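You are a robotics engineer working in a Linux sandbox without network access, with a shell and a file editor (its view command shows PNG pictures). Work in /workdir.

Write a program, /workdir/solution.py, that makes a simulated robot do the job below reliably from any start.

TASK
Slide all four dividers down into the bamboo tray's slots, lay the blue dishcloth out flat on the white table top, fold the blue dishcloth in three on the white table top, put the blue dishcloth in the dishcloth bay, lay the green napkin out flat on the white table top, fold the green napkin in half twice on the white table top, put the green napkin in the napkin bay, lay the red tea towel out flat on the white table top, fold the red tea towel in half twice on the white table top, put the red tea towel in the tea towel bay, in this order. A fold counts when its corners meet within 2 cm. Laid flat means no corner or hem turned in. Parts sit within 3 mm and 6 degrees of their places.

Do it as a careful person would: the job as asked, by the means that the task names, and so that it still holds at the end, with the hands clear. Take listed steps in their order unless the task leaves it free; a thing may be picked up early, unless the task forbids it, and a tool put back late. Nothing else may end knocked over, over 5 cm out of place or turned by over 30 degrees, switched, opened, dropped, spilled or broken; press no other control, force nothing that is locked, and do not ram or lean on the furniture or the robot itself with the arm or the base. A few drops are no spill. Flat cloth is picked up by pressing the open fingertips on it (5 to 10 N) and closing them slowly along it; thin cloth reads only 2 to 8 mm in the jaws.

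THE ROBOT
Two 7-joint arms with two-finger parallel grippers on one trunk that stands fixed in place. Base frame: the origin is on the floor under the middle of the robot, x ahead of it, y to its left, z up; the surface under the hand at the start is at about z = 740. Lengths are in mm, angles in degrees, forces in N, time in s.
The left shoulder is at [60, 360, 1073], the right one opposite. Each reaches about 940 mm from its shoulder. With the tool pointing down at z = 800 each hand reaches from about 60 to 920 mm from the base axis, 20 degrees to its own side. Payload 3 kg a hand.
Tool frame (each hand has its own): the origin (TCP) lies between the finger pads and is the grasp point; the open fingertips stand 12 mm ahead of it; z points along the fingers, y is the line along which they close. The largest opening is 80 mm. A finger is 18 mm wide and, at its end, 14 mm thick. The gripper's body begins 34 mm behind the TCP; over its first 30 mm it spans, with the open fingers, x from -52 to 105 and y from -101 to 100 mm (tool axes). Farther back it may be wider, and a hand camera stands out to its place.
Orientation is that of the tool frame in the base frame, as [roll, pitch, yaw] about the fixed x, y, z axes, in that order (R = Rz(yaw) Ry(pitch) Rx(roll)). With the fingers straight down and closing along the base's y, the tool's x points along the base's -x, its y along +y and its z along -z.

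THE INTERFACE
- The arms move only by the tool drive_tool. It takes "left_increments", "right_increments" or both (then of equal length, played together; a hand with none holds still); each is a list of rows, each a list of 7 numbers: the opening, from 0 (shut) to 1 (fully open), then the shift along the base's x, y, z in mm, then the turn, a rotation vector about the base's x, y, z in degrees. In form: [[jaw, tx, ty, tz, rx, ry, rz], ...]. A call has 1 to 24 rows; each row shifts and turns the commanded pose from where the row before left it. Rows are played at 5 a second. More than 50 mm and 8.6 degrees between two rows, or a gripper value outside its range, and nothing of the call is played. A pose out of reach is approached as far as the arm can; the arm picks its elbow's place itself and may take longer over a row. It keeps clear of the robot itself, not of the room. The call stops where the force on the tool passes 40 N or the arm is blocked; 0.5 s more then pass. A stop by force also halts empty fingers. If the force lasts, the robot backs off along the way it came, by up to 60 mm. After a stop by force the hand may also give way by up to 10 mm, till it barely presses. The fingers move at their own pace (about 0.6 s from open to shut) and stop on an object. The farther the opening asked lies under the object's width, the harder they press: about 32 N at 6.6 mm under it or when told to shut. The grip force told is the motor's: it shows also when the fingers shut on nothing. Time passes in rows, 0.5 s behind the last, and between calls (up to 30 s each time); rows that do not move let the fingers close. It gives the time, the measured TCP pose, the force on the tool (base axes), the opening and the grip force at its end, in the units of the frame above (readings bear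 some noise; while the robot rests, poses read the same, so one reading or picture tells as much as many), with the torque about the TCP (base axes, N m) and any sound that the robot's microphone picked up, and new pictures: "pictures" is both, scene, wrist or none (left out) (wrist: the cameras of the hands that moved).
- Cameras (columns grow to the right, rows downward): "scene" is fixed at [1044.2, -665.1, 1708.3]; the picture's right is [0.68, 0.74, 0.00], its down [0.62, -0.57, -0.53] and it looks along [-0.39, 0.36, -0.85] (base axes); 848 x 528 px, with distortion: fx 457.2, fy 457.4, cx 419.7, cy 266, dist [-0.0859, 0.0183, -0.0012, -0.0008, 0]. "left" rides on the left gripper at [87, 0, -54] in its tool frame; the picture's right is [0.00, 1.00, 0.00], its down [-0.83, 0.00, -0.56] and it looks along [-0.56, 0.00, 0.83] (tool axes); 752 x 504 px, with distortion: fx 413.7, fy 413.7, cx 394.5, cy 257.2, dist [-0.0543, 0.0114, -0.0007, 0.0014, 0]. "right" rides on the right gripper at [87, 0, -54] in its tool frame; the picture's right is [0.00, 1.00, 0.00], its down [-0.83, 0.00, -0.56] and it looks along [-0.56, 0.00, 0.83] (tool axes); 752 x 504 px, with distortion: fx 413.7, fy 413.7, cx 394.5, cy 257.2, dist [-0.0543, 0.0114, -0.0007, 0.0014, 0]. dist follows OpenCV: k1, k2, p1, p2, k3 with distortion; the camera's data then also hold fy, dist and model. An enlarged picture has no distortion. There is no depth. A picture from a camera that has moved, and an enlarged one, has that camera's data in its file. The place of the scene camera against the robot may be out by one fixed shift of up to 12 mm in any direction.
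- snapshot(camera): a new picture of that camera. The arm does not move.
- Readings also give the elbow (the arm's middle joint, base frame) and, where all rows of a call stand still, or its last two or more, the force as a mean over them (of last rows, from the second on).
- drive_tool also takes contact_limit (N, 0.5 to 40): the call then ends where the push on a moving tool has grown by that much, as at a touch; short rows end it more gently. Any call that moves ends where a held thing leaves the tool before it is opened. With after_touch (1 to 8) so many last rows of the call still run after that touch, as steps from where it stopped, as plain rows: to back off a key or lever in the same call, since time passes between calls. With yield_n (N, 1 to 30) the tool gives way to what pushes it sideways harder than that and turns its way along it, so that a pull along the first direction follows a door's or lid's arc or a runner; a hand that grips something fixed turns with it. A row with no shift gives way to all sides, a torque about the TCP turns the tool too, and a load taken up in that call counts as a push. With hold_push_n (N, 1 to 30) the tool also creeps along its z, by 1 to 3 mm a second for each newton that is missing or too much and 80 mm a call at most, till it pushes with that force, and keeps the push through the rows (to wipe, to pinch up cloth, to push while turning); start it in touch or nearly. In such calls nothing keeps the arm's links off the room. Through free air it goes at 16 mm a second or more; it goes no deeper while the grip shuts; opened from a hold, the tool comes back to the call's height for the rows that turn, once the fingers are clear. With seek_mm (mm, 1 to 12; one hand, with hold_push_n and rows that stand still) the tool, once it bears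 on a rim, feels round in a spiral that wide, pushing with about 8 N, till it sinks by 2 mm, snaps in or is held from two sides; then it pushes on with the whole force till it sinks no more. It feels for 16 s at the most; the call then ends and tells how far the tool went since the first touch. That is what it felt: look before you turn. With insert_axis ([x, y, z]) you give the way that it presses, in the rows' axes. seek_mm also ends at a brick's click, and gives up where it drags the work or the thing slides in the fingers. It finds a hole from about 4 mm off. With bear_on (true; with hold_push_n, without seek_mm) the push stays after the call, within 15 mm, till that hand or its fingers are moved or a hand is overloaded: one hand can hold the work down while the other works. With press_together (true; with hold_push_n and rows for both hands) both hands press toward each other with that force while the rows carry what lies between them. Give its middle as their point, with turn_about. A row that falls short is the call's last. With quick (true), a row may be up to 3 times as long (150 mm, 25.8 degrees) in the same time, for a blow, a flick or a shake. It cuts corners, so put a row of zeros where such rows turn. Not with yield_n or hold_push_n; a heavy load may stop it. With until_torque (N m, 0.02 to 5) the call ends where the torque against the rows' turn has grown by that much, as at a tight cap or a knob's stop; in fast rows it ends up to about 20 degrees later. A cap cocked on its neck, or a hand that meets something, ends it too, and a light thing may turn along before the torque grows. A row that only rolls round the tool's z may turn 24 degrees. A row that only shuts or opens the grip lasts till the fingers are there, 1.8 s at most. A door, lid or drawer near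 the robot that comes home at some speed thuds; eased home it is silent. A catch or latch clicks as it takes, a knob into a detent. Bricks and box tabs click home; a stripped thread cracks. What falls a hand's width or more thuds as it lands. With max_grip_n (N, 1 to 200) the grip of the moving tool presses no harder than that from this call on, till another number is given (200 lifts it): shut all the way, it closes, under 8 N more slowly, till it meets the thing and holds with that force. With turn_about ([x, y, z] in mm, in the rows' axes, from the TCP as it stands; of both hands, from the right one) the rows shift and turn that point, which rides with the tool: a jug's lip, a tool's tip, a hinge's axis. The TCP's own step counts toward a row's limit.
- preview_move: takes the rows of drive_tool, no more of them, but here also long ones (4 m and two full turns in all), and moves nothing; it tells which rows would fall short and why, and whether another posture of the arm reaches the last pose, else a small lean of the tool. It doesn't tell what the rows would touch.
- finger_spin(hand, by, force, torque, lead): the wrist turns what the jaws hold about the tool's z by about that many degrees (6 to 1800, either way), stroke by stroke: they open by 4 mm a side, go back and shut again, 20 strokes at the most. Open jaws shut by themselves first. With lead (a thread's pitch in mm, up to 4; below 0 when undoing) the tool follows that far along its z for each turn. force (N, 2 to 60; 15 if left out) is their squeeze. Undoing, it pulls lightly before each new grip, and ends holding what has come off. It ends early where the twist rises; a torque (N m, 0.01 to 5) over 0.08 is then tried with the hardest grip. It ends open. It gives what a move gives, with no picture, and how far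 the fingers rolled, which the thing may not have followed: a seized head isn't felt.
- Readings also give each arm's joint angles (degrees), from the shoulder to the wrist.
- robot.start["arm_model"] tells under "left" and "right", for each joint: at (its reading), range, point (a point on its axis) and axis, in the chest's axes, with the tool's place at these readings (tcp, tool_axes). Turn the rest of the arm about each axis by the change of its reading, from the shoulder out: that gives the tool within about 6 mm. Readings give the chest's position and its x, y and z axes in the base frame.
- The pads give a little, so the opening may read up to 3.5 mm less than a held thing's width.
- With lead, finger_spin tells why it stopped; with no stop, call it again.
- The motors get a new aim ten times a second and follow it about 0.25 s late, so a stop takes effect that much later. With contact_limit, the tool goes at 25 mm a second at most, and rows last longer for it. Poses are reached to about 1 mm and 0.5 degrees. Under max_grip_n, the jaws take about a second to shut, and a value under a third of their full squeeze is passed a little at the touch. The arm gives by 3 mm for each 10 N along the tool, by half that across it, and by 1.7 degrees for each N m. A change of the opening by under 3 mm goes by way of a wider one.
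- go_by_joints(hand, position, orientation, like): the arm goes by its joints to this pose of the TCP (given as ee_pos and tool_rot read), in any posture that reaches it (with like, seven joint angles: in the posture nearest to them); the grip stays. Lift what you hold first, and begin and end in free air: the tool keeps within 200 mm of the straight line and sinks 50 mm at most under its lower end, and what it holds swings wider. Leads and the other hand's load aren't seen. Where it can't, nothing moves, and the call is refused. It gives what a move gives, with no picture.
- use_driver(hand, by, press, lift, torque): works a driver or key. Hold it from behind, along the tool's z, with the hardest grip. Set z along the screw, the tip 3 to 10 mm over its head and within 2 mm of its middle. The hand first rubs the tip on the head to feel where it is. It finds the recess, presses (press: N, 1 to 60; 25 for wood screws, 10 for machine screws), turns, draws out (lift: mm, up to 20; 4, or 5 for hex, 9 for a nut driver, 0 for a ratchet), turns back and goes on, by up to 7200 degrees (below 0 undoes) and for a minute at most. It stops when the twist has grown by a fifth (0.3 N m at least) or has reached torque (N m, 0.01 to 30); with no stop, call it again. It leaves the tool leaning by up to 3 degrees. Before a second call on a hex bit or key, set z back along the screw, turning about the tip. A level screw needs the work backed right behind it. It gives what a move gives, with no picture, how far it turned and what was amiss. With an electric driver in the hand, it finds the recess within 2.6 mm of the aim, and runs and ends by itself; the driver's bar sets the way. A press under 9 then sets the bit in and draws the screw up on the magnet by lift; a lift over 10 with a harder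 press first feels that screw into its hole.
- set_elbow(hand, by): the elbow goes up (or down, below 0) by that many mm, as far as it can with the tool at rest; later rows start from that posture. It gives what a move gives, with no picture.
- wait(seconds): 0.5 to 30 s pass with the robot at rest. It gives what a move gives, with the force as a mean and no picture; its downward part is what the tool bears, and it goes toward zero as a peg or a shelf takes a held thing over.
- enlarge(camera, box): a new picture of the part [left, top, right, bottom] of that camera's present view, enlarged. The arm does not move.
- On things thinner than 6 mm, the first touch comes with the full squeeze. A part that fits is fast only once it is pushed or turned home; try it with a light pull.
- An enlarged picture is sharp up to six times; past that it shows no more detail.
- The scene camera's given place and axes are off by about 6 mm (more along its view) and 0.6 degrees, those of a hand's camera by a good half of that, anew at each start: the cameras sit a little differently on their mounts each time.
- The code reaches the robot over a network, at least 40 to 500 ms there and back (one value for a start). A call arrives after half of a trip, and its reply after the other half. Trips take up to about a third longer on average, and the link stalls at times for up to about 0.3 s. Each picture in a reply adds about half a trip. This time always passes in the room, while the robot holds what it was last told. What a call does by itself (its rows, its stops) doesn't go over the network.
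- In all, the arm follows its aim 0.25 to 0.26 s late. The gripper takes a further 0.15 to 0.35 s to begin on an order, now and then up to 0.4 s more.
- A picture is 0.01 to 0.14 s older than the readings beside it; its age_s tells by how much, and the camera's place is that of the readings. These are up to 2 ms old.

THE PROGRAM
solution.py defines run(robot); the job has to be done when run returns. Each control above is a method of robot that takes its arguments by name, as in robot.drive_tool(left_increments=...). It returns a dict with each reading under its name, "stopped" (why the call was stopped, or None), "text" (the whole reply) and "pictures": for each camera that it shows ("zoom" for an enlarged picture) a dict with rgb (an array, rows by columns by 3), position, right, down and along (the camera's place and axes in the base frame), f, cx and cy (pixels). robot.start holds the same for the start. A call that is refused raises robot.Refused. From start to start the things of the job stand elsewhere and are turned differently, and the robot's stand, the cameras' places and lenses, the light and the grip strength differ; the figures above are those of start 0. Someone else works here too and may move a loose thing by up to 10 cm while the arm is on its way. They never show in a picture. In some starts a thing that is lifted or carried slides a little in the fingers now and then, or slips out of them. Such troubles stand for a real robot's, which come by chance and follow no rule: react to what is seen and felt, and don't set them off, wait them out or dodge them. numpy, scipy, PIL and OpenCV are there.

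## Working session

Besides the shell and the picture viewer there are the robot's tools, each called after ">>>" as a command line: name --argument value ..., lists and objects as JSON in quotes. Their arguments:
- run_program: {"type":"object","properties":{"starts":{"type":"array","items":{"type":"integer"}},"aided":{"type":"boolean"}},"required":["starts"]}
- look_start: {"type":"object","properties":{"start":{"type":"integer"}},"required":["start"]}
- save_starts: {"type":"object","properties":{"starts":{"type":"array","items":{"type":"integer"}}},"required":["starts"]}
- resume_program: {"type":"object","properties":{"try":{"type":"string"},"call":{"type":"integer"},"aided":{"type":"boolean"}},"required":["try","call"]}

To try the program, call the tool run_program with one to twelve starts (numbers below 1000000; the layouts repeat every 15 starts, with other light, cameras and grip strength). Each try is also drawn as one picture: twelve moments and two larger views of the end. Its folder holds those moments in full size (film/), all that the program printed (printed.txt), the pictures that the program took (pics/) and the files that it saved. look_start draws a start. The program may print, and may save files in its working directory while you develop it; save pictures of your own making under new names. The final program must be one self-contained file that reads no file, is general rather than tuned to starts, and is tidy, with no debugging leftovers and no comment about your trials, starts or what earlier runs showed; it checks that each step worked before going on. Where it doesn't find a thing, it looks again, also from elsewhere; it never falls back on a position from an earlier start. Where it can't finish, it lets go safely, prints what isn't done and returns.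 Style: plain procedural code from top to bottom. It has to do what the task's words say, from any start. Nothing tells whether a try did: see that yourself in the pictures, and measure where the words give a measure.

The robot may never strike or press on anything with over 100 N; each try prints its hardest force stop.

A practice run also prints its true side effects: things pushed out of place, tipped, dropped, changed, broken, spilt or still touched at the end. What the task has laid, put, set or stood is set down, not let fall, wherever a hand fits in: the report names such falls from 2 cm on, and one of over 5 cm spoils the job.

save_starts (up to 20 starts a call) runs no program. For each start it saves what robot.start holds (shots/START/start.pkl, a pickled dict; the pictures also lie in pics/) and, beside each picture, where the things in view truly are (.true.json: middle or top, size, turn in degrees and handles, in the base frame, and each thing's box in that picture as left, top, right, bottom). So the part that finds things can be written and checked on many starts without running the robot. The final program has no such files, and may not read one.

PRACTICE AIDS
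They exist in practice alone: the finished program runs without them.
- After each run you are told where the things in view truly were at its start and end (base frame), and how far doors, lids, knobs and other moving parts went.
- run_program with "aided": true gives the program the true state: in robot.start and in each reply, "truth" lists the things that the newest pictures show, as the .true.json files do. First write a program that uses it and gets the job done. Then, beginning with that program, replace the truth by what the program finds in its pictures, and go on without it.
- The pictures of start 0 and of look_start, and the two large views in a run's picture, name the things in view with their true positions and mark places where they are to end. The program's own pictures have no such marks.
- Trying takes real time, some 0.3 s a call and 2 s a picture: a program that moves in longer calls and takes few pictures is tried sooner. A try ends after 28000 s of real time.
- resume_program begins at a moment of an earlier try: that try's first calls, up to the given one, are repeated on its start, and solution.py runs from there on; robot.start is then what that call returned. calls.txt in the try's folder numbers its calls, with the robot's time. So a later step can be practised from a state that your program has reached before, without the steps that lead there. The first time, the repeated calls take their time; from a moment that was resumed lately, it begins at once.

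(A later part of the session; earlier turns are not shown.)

```bash
cd /workdir && cat src/e_outline.py src/f_handling.py
```

```text
# ---------------------------------------------------------------- seeing the cloths

# For each cloth: the range of its hue, the least depth of its colour, its short and long side, the length of outline
# that gives a hem's direction, the fingers' gap that pinches up one layer, and whether it is to be folded in three.
CLOTHS = {
    "blue dishcloth": {"hue": (-160, -100), "depth": 0.24, "sides": (250, 250), "leg": 12, "gap": 49, "thirds": True},
    "green napkin": {"hue": (105, 165), "depth": 0.2, "sides": (250, 250), "leg": 12, "gap": 42, "thirds": False},
    "red tea towel": {"hue": (-20, 20), "depth": 0.15, "sides": (260, 370), "leg": 24, "gap": 42, "thirds": False},
}


def colour_test(name):
    def test(logs):
        hue, depth = hue_and_depth(logs)
        low, high = CLOTHS[name]["hue"]
        return (hue > low) & (hue < high) & (depth > CLOTHS[name]["depth"]) & (logs.max(-1) > -1.7)
    return test


def outline_of(view, name, z=TABLE + 2):
    """The cloth's outline, anticlockwise in steps of 1 mm, and for each point whether the picture is cut off there."""
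    x, y = view["position"][:2]
    box = (state["edge"] - 90, 1160, max(y - 620, state["tray"][1] - 200), min(y + 620, state["tray"][1] + 1120))
    pixels = project(view, plane_grid(box, z))
    shown = sample(view["valid"], pixels) > 0.99
    mask = cv2.morphologyEx(np.uint8(colour_test(name)(sample(view["logs"], pixels)) & shown), cv2.MORPH_OPEN, np.ones((2, 2)))
    if name == "red tea towel":
        mask = cv2.morphologyEx(mask, cv2.MORPH_CLOSE, cv2.getStructuringElement(cv2.MORPH_ELLIPSE, (45, 45)))
    contours = cv2.findContours(mask, cv2.RETR_EXTERNAL, cv2.CHAIN_APPROX_NONE)[0]
    if not contours or max(map(cv2.contourArea, contours)) < 600:
        return None, None
    cells = max(contours, key=cv2.contourArea)[:, 0, ::-1]
    cut = cv2.erode(np.uint8(shown), np.ones((7, 7)), borderValue=0)[tuple(cells.T)] == 0
    points = ndimage.gaussian_filter1d(cells + [box[0] - 0.5, box[2] - 0.5], 1.0, axis=0, mode="wrap")
    run = np.r_[0, np.cumsum(np.linalg.norm(np.diff(points, axis=0), axis=1))]
    steps = np.arange(0, run[-1] + 0.5)
    outline = np.column_stack([np.interp(steps, run, points[:, 0]), np.interp(steps, run, points[:, 1]), 0 * steps + z])
    return outline, np.interp(steps, run, cut) > 0


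def area_of(outline):
    return cv2.contourArea(np.float32(outline[:, :2]))


def middle_of(outline):
    moments = cv2.moments(np.float32(outline[:, :2]))
    return np.array([moments["m10"] / moments["m00"], moments["m01"] / moments["m00"], TABLE])


def corners_of(outline, cut, span=12):
    """The outline's corners, those most like a true corner of the cloth first.

    Each has its tip, the bearing that leads from there into the cloth, its angle and its rating from 0 to 1."""
    def shifted(k):
        return np.roll(outline, -k, 0)

    ahead, behind = shifted(9) - outline, outline - shifted(-9)
    bend = np.degrees(np.arctan2(np.cross(behind, ahead)[:, 2], (ahead * behind).sum(1)))
    peaks = (bend == ndimage.maximum_filter1d(bend, 17, mode="wrap")) & (bend > 35)
    corners = []
    for i in np.flatnonzero(peaks & ~ndimage.maximum_filter1d(cut, 21, mode="wrap")):
        lines, straight = [], []
        for side in (1, -1):
            leg = outline.take(i + side * np.arange(3, 60), 0, mode="wrap")
            start, direction = leg[:span].mean(0), unit(leg[span - 3:span + 1].mean(0) - leg[:4].mean(0))
            astray = np.abs(np.cross(leg - start, direction)[:, 2]) > span / 12 + 0.12 * np.arange(len(leg))
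            lines.append((start, direction))
            straight.append(3 + np.r_[astray, True].argmax())
        (a, u), (b, v) = lines
        angle = (bearing(v) - bearing(u)) % 360
        if 10 < angle < 150:
            tip = a + u * np.cross(b - a, v)[2] / np.cross(u, v)[2]
            blunt = np.linalg.norm(outline - tip, axis=1).min() * math.sin(math.radians(angle / 2)) / 0.7
            rating = (math.exp(-((angle - 88) / (45 if angle < 88 else 25)) ** 2) * math.exp(-(max(blunt - span / 10, 0) / 1.8) ** 2)
                      * min(1, min(straight) / 28) * min(1, 0.4 + sum(straight) / 150))
            corners.append({"tip": outline[i], "inward": bearing(u) + angle / 2, "angle": angle, "rating": rating})
    return sorted(corners, key=lambda c: -c["rating"])


def covers(outline, points):
    """Whether each point lies within the outline."""
    origin = outline[:, :2].min(0) - 2
    mask = np.zeros(np.int32(np.ptp(outline[:, :2], axis=0) + 5), np.uint8)
    cv2.fillPoly(mask, [np.int32(outline[:, 1::-1] - origin[::-1] + 0.5)], 1)
    cells = np.clip(np.int32(np.asarray(points)[..., :2] - origin + 0.5), 0, np.array(mask.shape) - 1)
    return mask[cells[..., 0], cells[..., 1]] > 0


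def quadrangle_of(outline):
    """The corners (near right, far right, far left, near left) in which the outline's four sides would meet."""
    box = np.array([at(p, outline[0, 2]) for p in cv2.boxPoints(cv2.minAreaRect(np.float32(outline[:, :2])))])
    box = box[np.argsort([bearing(p - box.mean(0)) for p in box])]
    box = np.roll(box, -np.argmin(box[:, 0] + box[:, 1]), 0)
    for _ in range(2):
        sides = np.roll(box, -1, 0) - box
        lengths = np.linalg.norm(sides, axis=1)
        along = ((outline[:, None] - box) * sides).sum(2) / lengths ** 2
        nearest = np.abs(np.cross(outline[:, None] - box, sides)[..., 2] / lengths).argmin(1)
        lines = []
        for k in range(4):
            points = outline[(nearest == k) & (np.abs(along[:, k] - 0.5) < 0.44), :2]
            if len(points) < 10:
                return box
            line = cv2.fitLine(np.float32(points), cv2.DIST_HUBER, 1.5, 0.01, 0.01).ravel()
            lines.append((at(line[2:], outline[0, 2]), at(line[:2], 0)))
        crossings = [(a, u, b, v, np.cross(u, v)[2]) for (a, u), (b, v) in zip(lines[-1:] + lines[:-1], lines)]
        if min(abs(c[4]) for c in crossings) < 0.5:
            return box
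        box = np.array([a + u * np.cross(b - a, v)[2] / sine for a, u, b, v, sine in crossings])
    return box


def side_lengths(corners):
    """The lengths of the right, far, left and near side."""
    return np.linalg.norm(np.roll(corners, -1, 0) - corners, axis=1)


def departure(outline, corners):
    """How far the outline strays from the quadrangle, and the quadrangle's corners from the outline."""
    polygon = np.float32(corners[:, :2])
    astray = max(abs(cv2.pointPolygonTest(polygon, tuple(map(float, p[:2])), True)) for p in outline[::3])
    return astray, max(np.linalg.norm(outline - c, axis=1).min() for c in corners)


def seen_along(corners, direction):
    """The same corners, beginning with the side that runs most nearly along this bearing."""
    sides = np.roll(corners, -1, 0) - corners
    return np.roll(corners, -np.argmax(sides @ heading(direction) / side_lengths(corners)), 0)


def inner_points(outline):
    """Points of the table within the outline, and how far in each of them is."""
    low, high = outline.min(0) - 4, outline.max(0) + 4
    grid = plane_grid((low[0], high[0], low[1], high[1]), TABLE, 2.0)
    depths = 2 * ndimage.distance_transform_edt(covers(outline, grid))
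    return grid[depths > 0], depths[depths > 0]


# ---------------------------------------------------------------- handling cloth

SIDE = {"left": 1, "right": -1}
OTHER = {"left": "right", "right": "left"}


def work_place(x, y=0.0):
    """A point of the table, with y counted from the line beside the tray on which the cloths are worked."""
    return np.array([x, np.clip(state["home"][1] + 505, -60, 60) + y, TABLE])


def reaching(hand, p, R):
    """The orientation R, leaning out no more than it must for the hand to reach p."""
    axis = heading(bearing(np.asarray(p) - SHOULDER[hand]) - 90)
    leans = np.arange(0, 71, 2.0)
    margins = [reach_margin(hand, p, turn(axis, lean) @ R) for lean in leans]
    return turn(axis, leans[np.argmax(np.minimum(margins, 8))]) @ R


def carry(hand, p, R, **pace):
    return way(hand, p, reaching(hand, p, R), **pace)


def has_cloth(hand):
    return aim(hand)[2] < 0.1 and 0.8 < opening(hand) < 40


def both_hold():
    return all(map(has_cloth, HANDS))


def see_cloth(name, near, height):
    """Look down on a cloth till all of it shows. Gives its outline, and where the picture cuts that off."""
    for _ in range(3):
        hand = "left" if near[1] > 0 else "right"
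        back = 0 if inside_tray(near) else 0.15 * height
        view = look(hand, near - [back, 0, 0], height, -180 * SIDE[hand], park(OTHER[hand]))
        outline, cut = outline_of(view, name)
        if outline is None or not cut.any():
            break
        near, height = at((outline.min(0) + outline.max(0)) / 2, TABLE), height + 40
    return outline, cut


def find_cloth(name, near, height=480):
    """As see_cloth, but a cloth that isn't there is sought all over the table. The outline is None if it is nowhere."""
    outline, cut = see_cloth(name, near, height)
    for place in (work_place(680, 300), work_place(680, -100), at(state["tray"], TABLE), work_place(900, 100)):
        if outline is None:
            outline, cut = see_cloth(name, place, 540)
    return outline, cut


def over(spot, R, height=0.0):
    """Where the TCP is when the fingertips' lowest edge stands this high over cloth at the spot."""
    edge = FINGERTIP * R[:, 2] - 9 * R[:, 0] * np.clip(R[2, 0] * 8, -1, 1)
    return at(spot, TABLE + 3 + height) - edge


def leaning(hand, spot, yaw, lean=0.0, most=24):
    """The orientation for a pinch, leaning only so that both fingertips stay level; None where the spot is out of reach."""
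    for change in sorted(range(-50, 19, 2), key=abs):
        R = tool(yaw, lean + change, yaw)
        if -most <= lean + change <= 23 and reach_margin(hand, over(spot, R, 28), R) > 2:
            return R
    return None


def press_on(poses, gaps, force):
    """Set the fingertips down on the cloth; poses gives each hand's spot and orientation. Gives whether they got there."""
    def above(height, **pace):
        return both(*[way(hand, over(spot, R, height), R, **pace) for hand, (spot, R) in poses.items()])

    for hand in poses:
        unwind(hand)
    go(both(*[carry(hand, over(spot, R, 80), R, jaw=gaps[hand], speed=450) for hand, (spot, R) in poses.items()],
            *[park(hand) for hand in HANDS if hand not in poses and not has_cloth(hand)]))
    if any(inside_tray(spot, 40) for spot, _ in poses.values()):
        go(above(9, speed=25), contact_limit=4)
    else:
        go(above(28, speed=140), above(6, speed=60))
    if any(np.linalg.norm((position(hand) - over(spot, R))[:2]) > 10 for hand, (spot, R) in poses.items()):
        note("press_on missed", [position(hand) - over(spot, R) for hand, (spot, R) in poses.items()])
        return False
    for _ in range(3):
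        go(both(*[way(hand, rows=5) for hand in poses]), hold_push_n=force)
        if all(state["reply"][hand + "_force"][2] > force / 3 for hand in poses):
            break
    return True


def pinch(poses, gaps, force=7):
    """Press the open fingertips on the cloth and close them slowly along it. Gives whether every hand got hold."""
    if press_on(poses, gaps, force):
        for _ in range(3):
            if not go(both(*[way(hand, jaw=0, rows=3) for hand in poses]), hold_push_n=force)["stopped"]:
                break
    note("pinch", {h: (gaps[h], position(h)[2], opening(h)) for h in poses})
    return all(map(has_cloth, poses))


def rise(hands, height=70):
    go(both(*[carry(hand, aim(hand)[0] + height * UP, aim(hand)[1], speed=200) for hand in hands]))


def let_go(hands, gap=60):
    if hands:
        go(both(*[way(hand, jaw=gap) for hand in hands]))
        rise(hands)


def release(hands, outward, gap):
    """Undo a pinch: the finger on the cloth's side stays where it is while the other one opens toward the bearing."""
    shifts = {hand: at(aim(hand)[1][:, 1] * (aim(hand)[1][:, 1] @ heading(outward)), 0) for hand in hands}
    if go(both(*[way(hand, aim(hand)[0] + shifts[hand] * gap / 2, jaw=gap, rows=5) for hand in hands]),
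          both(*[way(hand, rows=2) for hand in hands]))["stopped"]:
        go(both(*[way(hand, jaw=gap) for hand in hands]))
    rise(hands, 90)


def set_down_cloth():
    """Bring whatever cloth is still held well over the table, lower it, and let go with both hands."""
    for _ in range(3):
        held = [hand for hand in HANDS if has_cloth(hand)]
        nearest = min((position(hand)[0] for hand in held), default=np.inf)
        if nearest < state["edge"] + 90:
            rise(held, 70)
            inward = [state["edge"] + 230 - nearest, 0, 0]
            go(both(*[carry(hand, aim(hand)[0] + inward, aim(hand)[1], speed=150) if hand in held else park(hand) for hand in HANDS]))
    if held:
        floor = TABLE + 35 + TRAY_RIM * any(inside_tray(aim(hand)[0], 110) for hand in held)
        go(both(*[carry(hand, at(aim(hand)[0], min(floor, aim(hand)[0][2])), aim(hand)[1], speed=150) for hand in held]))
    let_go(HANDS)


def take_heap(outline, near):
    """Pinch a cloth near a point, well within its outline and clear of the tray's walls. Gives the hand that holds it, or None."""
    points, depths = inner_points(outline)
    walls = distance_to(tray_shape()[1:], state["tray"], points + 30 * UP)
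    merit = (np.minimum(depths, 40) - 3 * np.maximum(42 - walls, 0) - 3 * np.maximum(state["edge"] + 45 - points[:, 0], 0)
             - np.linalg.norm(points - near, axis=1) / 6)
    merits = {hand: merit - np.maximum(np.linalg.norm((points - SHOULDER[hand])[:, :2], axis=1) - 700, 0) ** 2 / 1000
              - 100 * (hand == "left") * inside_tray(points, 100) for hand in HANDS}
    hand = max(HANDS, key=lambda h: merits[h].max())
    spot = points[merits[hand].argmax()]
    gap = 70 if walls[merits[hand].argmax()] > 65 else 44
    R = leaning(hand, spot, bearing(spot - SHOULDER[hand]) - 180 * SIDE[hand], most=34)
    if R is not None and pinch({hand: (spot, R)}, {hand: gap}):
        return hand
    let_go([hand], gap)
    return None


def clear_work_area(names):
    """Move those of these cloths aside that lie where another one is to be spread out."""
    for name, aside in zip(names[::-1], (work_place(670, 430), work_place(880, 350))):
        near = work_place(750, 250)
        for _ in range(3):
            outline, _ = find_cloth(name, near)
            if outline is None or outline[:, 1].min() > work_place(0, 235)[1] - 40 * (outline[:, 0].min() > 790):
                break
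            shot("aside " + name, outline)
            near = middle_of(outline)
            hand = take_heap(outline, near)
            if hand:
                R, height = aim(hand)[1], TABLE + 0.75 * CLOTHS[name]["sides"][1]
                goal = aside if hand == "left" else work_place(680, 50)
                go(carry(hand, at(aim(hand)[0], height), R), carry(hand, at(goal, height), R), way(hand, rows=2),
                   carry(hand, at(goal, TABLE + 45), R, speed=150))
                near = at(position(hand), TABLE)
                set_down_cloth()


def hem_leans(axis, span):
    """The yaw and lean of each hand at a hem that runs from the right one to the left one; close together, they lean apart."""
    room = np.interp(wrap(axis - 90) + 90, [0, 45, 90, 135, 180], [255, 180, 180, 195, 285])
    lean = np.clip((room - span) / 6, 0, 17)
    return {hand: (axis - 90 - 90 * SIDE[hand], lean * (1 - 0.3 * SIDE[hand] * heading(axis)[0])) for hand in HANDS}


def hold(span, middle, height, axis, **pace):
    """The waypoint at which a held hem lies along this axis, this high over the place of its middle."""
    ways = []
    for hand, (yaw, lean) in hem_leans(axis, span).items():
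        R = tool(yaw, lean, yaw)
        ways.append(carry(hand, over(middle + SIDE[hand] * span / 2 * heading(axis), R, height), R, **pace))
    return both(*ways)


def swing(span, first, last, **pace):
    """Waypoints that take a held hem in small turns from one (middle, height, axis) to another."""
    count = max(math.ceil(abs(last[2] - first[2]) / 15), 1)
    return [hold(span, *[a + (b - a) * k / count for a, b in zip(first, last)], **pace) for k in range(count + 1)]


def axis_from(right, left):
    return wrap(bearing(left - right) - 90) + 90
```

```bash
cd /workdir && cat src/g_flatten.py
```

```text
# ---------------------------------------------------------------- laying a cloth out flat

def is_flat(name, outline):
    short, long = CLOTHS[name]["sides"]
    corners = quadrangle_of(outline)
    misfit = min(np.abs(side_lengths(corners) - [a, b, a, b]).max() for a, b in ((short, long), (long, short)))
    astray, missing = departure(outline, corners)
    return (misfit < 14 and astray < 11 and missing < 8.5 and area_of(outline) > 0.955 * short * long
            and corners[:, 0].min() > state["edge"] and first_fold_grip(name, outline) is not None)


def rate(name, corners, shunned, on_top):
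    """Give each corner its worth and the way to pinch it: on its top layer, or else astride all its layers.

    shunned lists the places at which pinches have missed."""
    for corner in corners:
        misses = sum(np.linalg.norm((corner["tip"] - p)[:2]) < 15 for p in shunned)
        single = on_top and corner["angle"] > 65
        corner["worth"] = (corner["rating"] + 0.05) * 0.35 ** misses
        corner["gap"] = CLOTHS[name]["gap"] if single else 60
        corner["depth"] = (corner["gap"] / 2 + 13 if single else 18) + np.clip((88 - corner["angle"]) / 5, 0, 8) + 5 * min(misses, 2)
    return corners


def corners_from(name, outline, cut, origin):
    """The outline's corners and its point farthest from the origin; each tells how far out it lies, from 0 to 1."""
    corners = corners_of(outline, cut, CLOTHS[name]["leg"])[:8]
    distances = np.linalg.norm((outline - origin)[:, :2], axis=1) * (outline[:, 0] > state["edge"] + 25)
    k = distances.argmax()
    if not cut[k]:
        around = outline.take(range(k - 35, k + 36), 0, mode="wrap").mean(0)
        corners.append({"tip": outline[k], "inward": bearing(around - outline[k]), "angle": 66, "rating": 0.08})
    return [{**corner, "out": np.linalg.norm((corner["tip"] - origin)[:2]) / max(distances[k], 1)} for corner in corners]


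def far_corners(outline):
    """The two far corners of a cloth that lies nearly flat, however blunt they are."""
    tips = [outline[np.linalg.norm(outline - corner, axis=1).argmin()] for corner in quadrangle_of(outline)[1:3]]
    return [{"tip": tip, "inward": bearing(middle_of(outline) - tip), "angle": 88, "rating": 0.8, "out": 1.0} for tip in tips]


def corner_pose(hand, corner, toward=None, lean=0):
    """The spot and orientation at which a hand pinches a corner, or None; toward is the yaw that leaves it untwisted."""
    spot = at(corner["tip"] + (corner["depth"] - lean / 3 * (corner["gap"] == 60)) * heading(corner["inward"]), TABLE)
    middle = bearing(spot - SHOULDER[hand]) - 45 * SIDE[hand]
    toward = middle if toward is None else toward
    wanted = toward + wrap(corner["inward"] - toward)
    yaw = np.clip(wanted, max(middle - 155, -40 * SIDE[hand] - 175), min(middle + 155, -40 * SIDE[hand] + 175))
    R = leaning(hand, spot, yaw, lean * (abs(wrap(yaw - toward)) < 80))
    on_table = spot[0] - abs(heading(yaw)[1]) * (corner["gap"] / 2 + 7) > state["edge"] + 6 and not inside_tray(spot, 60)
    return (spot, R) if R is not None and on_table and abs(yaw - wanted) < 25 else None


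def hands_fit(poses):
    """Whether both hands can stand at these spots without meeting."""
    if any(pose is None for pose in poses.values()):
        return False
    chord = at(sum(SIDE[hand] * (spot - 110 * R[:, 2]) for hand, (spot, R) in poses.items()), 0)
    facing = [-SIDE[hand] * unit(chord) @ R for hand, (_, R) in poses.items()]
    bulk = sum(max(55, 130 * abs(y) + 15 * abs(x), 115 * x + 30 * abs(y)) for x, y, _ in facing)
    arms = np.interp(bearing(chord), [0, 45, 90, 135, 180], [228, 111, 111, 168, 261])
    return 3 < bearing(chord) < 177 and np.linalg.norm(chord) > max(bulk, arms) + 18


def like_a_side(name, distance):
    """How well a distance between two corners fits a side of the cloth, from 0 to 1; the long side counts for more."""
    return max(weight * math.exp(-((distance - side + 8) / 28) ** 2) for side, weight in zip(CLOTHS[name]["sides"], (0.6, 1.0)))


def best_pair(name, corners):
    """The two corners that promise most when taken with both hands, as {hand: (corner, pose)}; empty if none do."""
    best = (0.12, {})
    for (right, left), lean in itertools.product(itertools.permutations(corners, 2), (0, 9, 17)):
        distance, axis = np.linalg.norm(left["tip"] - right["tip"]), axis_from(right["tip"], left["tip"])
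        merit = right["worth"] * left["worth"] * (0.2 + like_a_side(name, distance)) * (distance > 185) * (1 - lean / 100)
        if merit > best[0]:
            poses = {"left": corner_pose("left", left, axis - 180, lean), "right": corner_pose("right", right, axis, lean)}
            if hands_fit(poses):
                best = (merit, {"left": (left, poses["left"]), "right": (right, poses["right"])})
    return best[1]


def best_single(corners):
    """The corner that promises most for one hand, as {hand: (corner, pose)}; empty if none does."""
    for corner in sorted(corners, key=lambda c: -c["worth"] * (0.3 + c["out"])):
        for hand in sorted(HANDS, key=lambda h: np.linalg.norm(corner["tip"] - SHOULDER[h])):
            pose = corner_pose(hand, corner)
            if pose is not None and corner["worth"] > 0.04:
                return {hand: (corner, pose)}
    return {}


def best_partner(name, corners, holder, for_side):
    """The corner that the free hand had best take; for_side weighs one at a side's distance against the farthest one."""
    hand, held = OTHER[holder], at(position(holder), TABLE)

    def merit(corner):
        distance = np.linalg.norm(corner["tip"] - held) + 12
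        return corner["worth"] * (for_side * like_a_side(name, distance) + 0.4 * corner["out"] ** 2) * (distance > 150)

    for corner, lean in itertools.product(sorted(corners, key=merit, reverse=True), (0, 9, 17)):
        ends = {hand: corner["tip"], holder: held}
        pose = corner_pose(hand, corner, axis_from(ends["right"], ends["left"]) - 90 - 90 * SIDE[hand], lean)
        if merit(corner) > 0.004 and hands_fit({hand: pose, holder: (held, orientation(holder))}):
            return {hand: (corner, pose)}
    return {}


def pinch_corners(chosen, shunned):
    """Pinch the chosen corners and try the hold. Gives the rating of what each hand holds; a missed place is shunned."""
    gaps = {hand: corner["gap"] for hand, (corner, _) in chosen.items()}
    pinch({hand: pose for hand, (_, pose) in chosen.items()}, gaps)
    arrived = {hand: np.linalg.norm(position(hand) - spot) < 35 for hand, (_, (spot, _)) in chosen.items()}
    rise(chosen, 30)
    note("held", {hand: (opening(hand), round(math.degrees(math.acos(min(-aim(hand)[1][2, 2], 1))))) for hand in chosen})
    missed = [hand for hand in chosen if not has_cloth(hand)]
    for hand in missed:
        shunned += [chosen[hand][0]["tip"]] * (1 if arrived[hand] else 4)
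    let_go(missed, max(gaps.values()))
    return {hand: corner["rating"] for hand, (corner, _) in chosen.items() if hand not in missed}


def take_up(name, outline, cut, shunned, layered, tries):
    """Take a lying cloth by two corners, by one, or anywhere; the choice varies from try to try.

    Gives for each hand that has hold how surely that is a true corner."""
    share = area_of(outline) / np.prod(CLOTHS[name]["sides"])
    doubled = layered and share < 0.65
    corners = far_corners(outline) if share > 0.9 and tries % 2 == 0 < tries else corners_from(name, outline, cut, middle_of(outline))
    rate(name, corners, shunned, doubled or (share > 0.9 and tries % 4 in (0, 3) and tries > 0))
    chosen = (not doubled and (share > 0.9 or tries % 3 != 2) and best_pair(name, corners)) or best_single(corners)
    shot("take %s %.2f" % (tries, share), outline, corners, [c["tip"] for c, _ in chosen.values()])
    if chosen and not (doubled and tries % 2):
        return {hand: rating * (0.2 if doubled else 1) for hand, rating in pinch_corners(chosen, shunned).items()}
    hand = take_heap(outline, outline[0] if doubled else middle_of(outline))
    return {hand: 0} if hand else {}


def lean_back(hand):
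    """The waypoint at which a hand that holds the cloth leaves room for the other one."""
    p, R, _ = aim(hand)
    yaw = yaw_and_swing(hand, R)[0]
    return carry(hand, at(p, TABLE + 38 + 32 * inside_tray(p, 130)), tool(yaw, 20, yaw))


def take_partner(name, holder, trust, on_top, below):
    """Take a second corner of the drawn-out cloth with the free hand; with below, one of those that lie toward the robot."""
    hand, shunned = OTHER[holder], []
    while len(shunned) < 4 and has_cloth(holder):
        spot = position(holder)
        view = look(hand, (590, spot[1] + 270 * SIDE[hand]), 480, -180 * SIDE[hand], lean_back(holder))
        outline, cut = outline_of(view, name)
        if outline is None:
            return
        corners = rate(name, corners_from(name, outline, cut, spot + [3000 * below, 0, 0]), shunned, on_top)
        corners = [corner for corner in corners if not below or corner["tip"][0] < spot[0] - 90]
        chosen = best_partner(name, corners, holder, 3 if below else min(trust[holder] + 0.2, 1))
        shot("%s %s %.2f" % ("apex" if below else "partner", on_top, trust[holder]), outline, corners, [c["tip"] for c, _ in chosen.values()])
        if not chosen:
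            return
        if pinch_corners(chosen, shunned):
            trust[hand] = chosen[hand][0]["rating"] + 0.25
            return


def hang_and_draw(name, hand):
    """Let the cloth hang from one hand, and draw it out over the table so that its other corners show; the hand keeps hold."""
    length, tail = math.hypot(*CLOTHS[name]["sides"]) - 16, -102 * SIDE[hand]
    end, R = work_place(710, SIDE[hand] * (length - 170)), tool(tail)

    def place(back, height, **pace):
        return carry(hand, over(end + back * heading(tail), R, height), R, **pace)

    p, now, _ = aim(hand)
    go(both(carry(hand, at([max(p[0], state["edge"] + 70), p[1]], max(p[2], TABLE + 0.8 * length)), now), park(OTHER[hand])),
       place(length + 50, length + 40, speed=220), way(hand, rows=4))
    if has_cloth(hand):
        go(place(50, 34), place(0, 18, speed=150))


def stretch(name):
    """Lift the cloth with both hands and pull it straight between them. Gives their distance then, or 0 if one lost hold."""
    short, long = CLOTHS[name]["sides"]
    right, left = aim("right")[0], aim("left")[0]
    span, top = max(np.linalg.norm((left - right)[:2]) - 6, 130), (work_place(700), long + 5, 90)
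    rise(HANDS, 70)
    if both_hold():
        go(*swing(span, (at((left + right) / 2, TABLE), 130, axis_from(right, left)), top), hold(span, *top, rows=2))
    if both_hold():
        before = position("left") - position("right")
        more = max(math.hypot(short, long) - 10 - span, 10) / 2
        go(both(*[way(hand, aim(hand)[0] + SIDE[hand] * more * heading(90), speed=25) for hand in HANDS]), contact_limit=2.5)
        span += (position("left") - position("right") - before)[1] - 8
    note("stretched", round(np.linalg.norm((left - right)[:2])), round(span), [opening(h) for h in HANDS], (state["reply"]["stopped"] or "")[:70])
    watch("taut", 150)
    return span * both_hold()


def spread(name, span, hand):
    """Draw the hanging cloth out toward the far side, so that its lower corners show, and let go with one hand."""
    height = min(CLOTHS[name]["sides"][1], 290) - 20
    go(hold(span, work_place(530), height + 20, 90, speed=200), hold(span, work_place(530), height, 90, rows=2),
       hold(span, work_place(725), 36, 90, speed=200), hold(span, work_place(775), 12, 90, speed=150))
    spread_out = both_hold()
    if spread_out:
        let_go([hand])
    return spread_out


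def share_on_table(name, span, length):
    """How much of the table behind a hem that is held at the near edge the cloth covers; the arms may hide a part of it."""
    edge, y = state["edge"], work_place(0)[1]
    view = scene_view([work_place(x, side) for x, side in ((edge, -330), (1000, -330), (1000, 330), (edge, 330))])
    box = (edge + 20, edge + length, y - span / 2 - 50, y + span / 2 + 50)
    cloth = ndimage.binary_opening(table_map([view], box, TABLE + 3, 4, colour_test(name)) > 0.5)
    points = np.r_[plane_grid(box, TABLE, 4)[cloth], [position(hand) for hand in HANDS]]
    behind = plane_grid((edge + 55, edge + length - 80, y - span / 2 + 15, y + span / 2 - 15), TABLE, 4)
    return covers(cv2.convexHull(np.float32(points[:, :2]))[:, 0], behind).mean()


def lay_by_hem(name, span, length):
    """Draw the hanging cloth down on the table, and let its held hem go past the near edge, where that falls open.

    Where too little of the cloth lies on the table to keep it there, it is lifted again. Gives whether it was laid."""
    start, end = work_place(880), work_place(state["edge"] - 20)
    shallow = min(150, (start - end)[0] + 12 - length)
    go(hold(span, work_place(700), length + 10, 90), hold(span, start, length - 5, 90, speed=150), hold(span, start, length - 5, 90, rows=3))
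    if both_hold():
        go(hold(span, start - [shallow, 0, 0], length - 50, 90, speed=state.get("lay speed", 400)), hold(span, end + [70, 0, 0], 32, 90, speed=300),
           hold(span, end, 8, 90, speed=150))
    covered = share_on_table(name, span, length)
    note("covered", covered, both_hold())
    watch("held", 110)
    if both_hold() and covered > 0.78:
        let_go(HANDS)
        return True
    if both_hold():
        go(hold(span, end, 60, 90), hold(span, work_place(640), length, 90))
    return False


def lay_by_a_side(name, trust, layered):
    """Pass the held cloth from corner to corner till two of one side are held, and lay it down by them.

    Gives the length of the sides that then run away from the robot; None if it was set down anyhow."""
    short, long = CLOTHS[name]["sides"]
    weaker, below = min(trust, key=trust.get), False
    for turns in range(6):
        held = [hand for hand in HANDS if has_cloth(hand)]
        if not held:
            break
        if len(held) == 1:
            if not below:
                hang_and_draw(name, held[0])
            take_partner(name, held[0], trust, short == long if below else layered and turns % 2 == 1, below)
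            weaker = OTHER[held[0]] if below else held[0]
        span, below = stretch(name) if both_hold() and trust[weaker] else 0, False
        if span > math.hypot(short, long) - 65:
            below = spread(name, span, weaker)
            continue
        length = long if span < short - 10 else short
        if 145 < span < long - 6 and lay_by_hem(name, span, length):
            return length
        layered = layered or 0 < span < long
        if both_hold():
            let_go([weaker])
    set_down_cloth()
    return None


def stroking(hand, start, end, yaw, lean):
    """The spot and orientation for a stroke of the shut fingers that keeps the gripper's body off the table, or None."""
    farthest = max(start, end, key=lambda p: np.linalg.norm(p - SHOULDER[hand]))
    body = np.array([(x, side * y, -34) for x, y in ((-32, 100), (32, 100), (105, 30)) for side in (-1, 1)])
    for angle in (yaw, -138 * SIDE[hand], -160 * SIDE[hand]):
        R = reaching(hand, over(farthest, DOWN), tool(angle, lean, angle))
        if (body @ R[2]).min() > -7 and reach_margin(hand, over(farthest, R), R) > 0:
            return start, R
    return None


def draw_smooth(name, outline, length):
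    """Press the shut fingers on the far corners and draw the cloth away by them, which rolls out what lies behind."""
    short = CLOTHS[name]["sides"][0]
    corners, (points, depths) = quadrangle_of(outline), inner_points(outline)
    near_hem = min(bay_place(name)[0], 590) - short / 6 if CLOTHS[name]["thirds"] else state["edge"] + (36 if length == short else 27)
    for lean in (0, 10, 18):
        poses, pulls = {}, {}
        for hand, corner in zip(HANDS, corners[[2, 1]]):
            spot = points[(np.linalg.norm(points - corner + [20, 14 * SIDE[hand], 0], axis=1) + 20 * np.maximum(12 - depths, 0)).argmin()]
            pull = min(np.clip(near_hem + length - corner[0], 20, 200), 850 - spot[0])
            pulls[hand] = np.array([pull, SIDE[hand] * (2 if pull > 30 else 8), 0])
            poses[hand] = stroking(hand, spot, spot + pulls[hand], (lean - 120) * SIDE[hand], lean)
        if hands_fit(poses):
            if press_on(poses, dict.fromkeys(HANDS, 4), 4):
                go(both(*[way(hand, aim(hand)[0] + pulls[hand], speed=60) for hand in HANDS]), hold_push_n=4)
            note("drawn", lean, pulls, state["reply"]["stopped"])
            rise(HANDS)
            return


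def lay_out_flat(name, near, layered):
    """Lay a cloth out and smooth it till it lies flat. Gives its outline, or None.

    layered tells that the cloth may lie doubled, corner on corner."""
    length, strokes, tries, shunned = None, 0, 0, []
    for _ in range(60):
        outline, cut = find_cloth(name, near)
        if outline is None or is_flat(name, outline):
            return outline
        near, share = middle_of(outline), area_of(outline) / np.prod(CLOTHS[name]["sides"])
        if length and share > 0.55 and strokes < 1 + (outline[:, 0].min() < state["edge"] + 4):
            shot("draw %.2f" % share, outline)
            draw_smooth(name, outline, length)
            near, strokes = near + [40, 0, 0], strokes + 1
        else:
            trust, length = take_up(name, outline, cut, shunned, layered, tries), None
            if trust:
                length = lay_by_a_side(name, trust, layered)
                near, strokes, tries, shunned, layered = work_place(620), 0, tries + 1, [], not length
    return None
```

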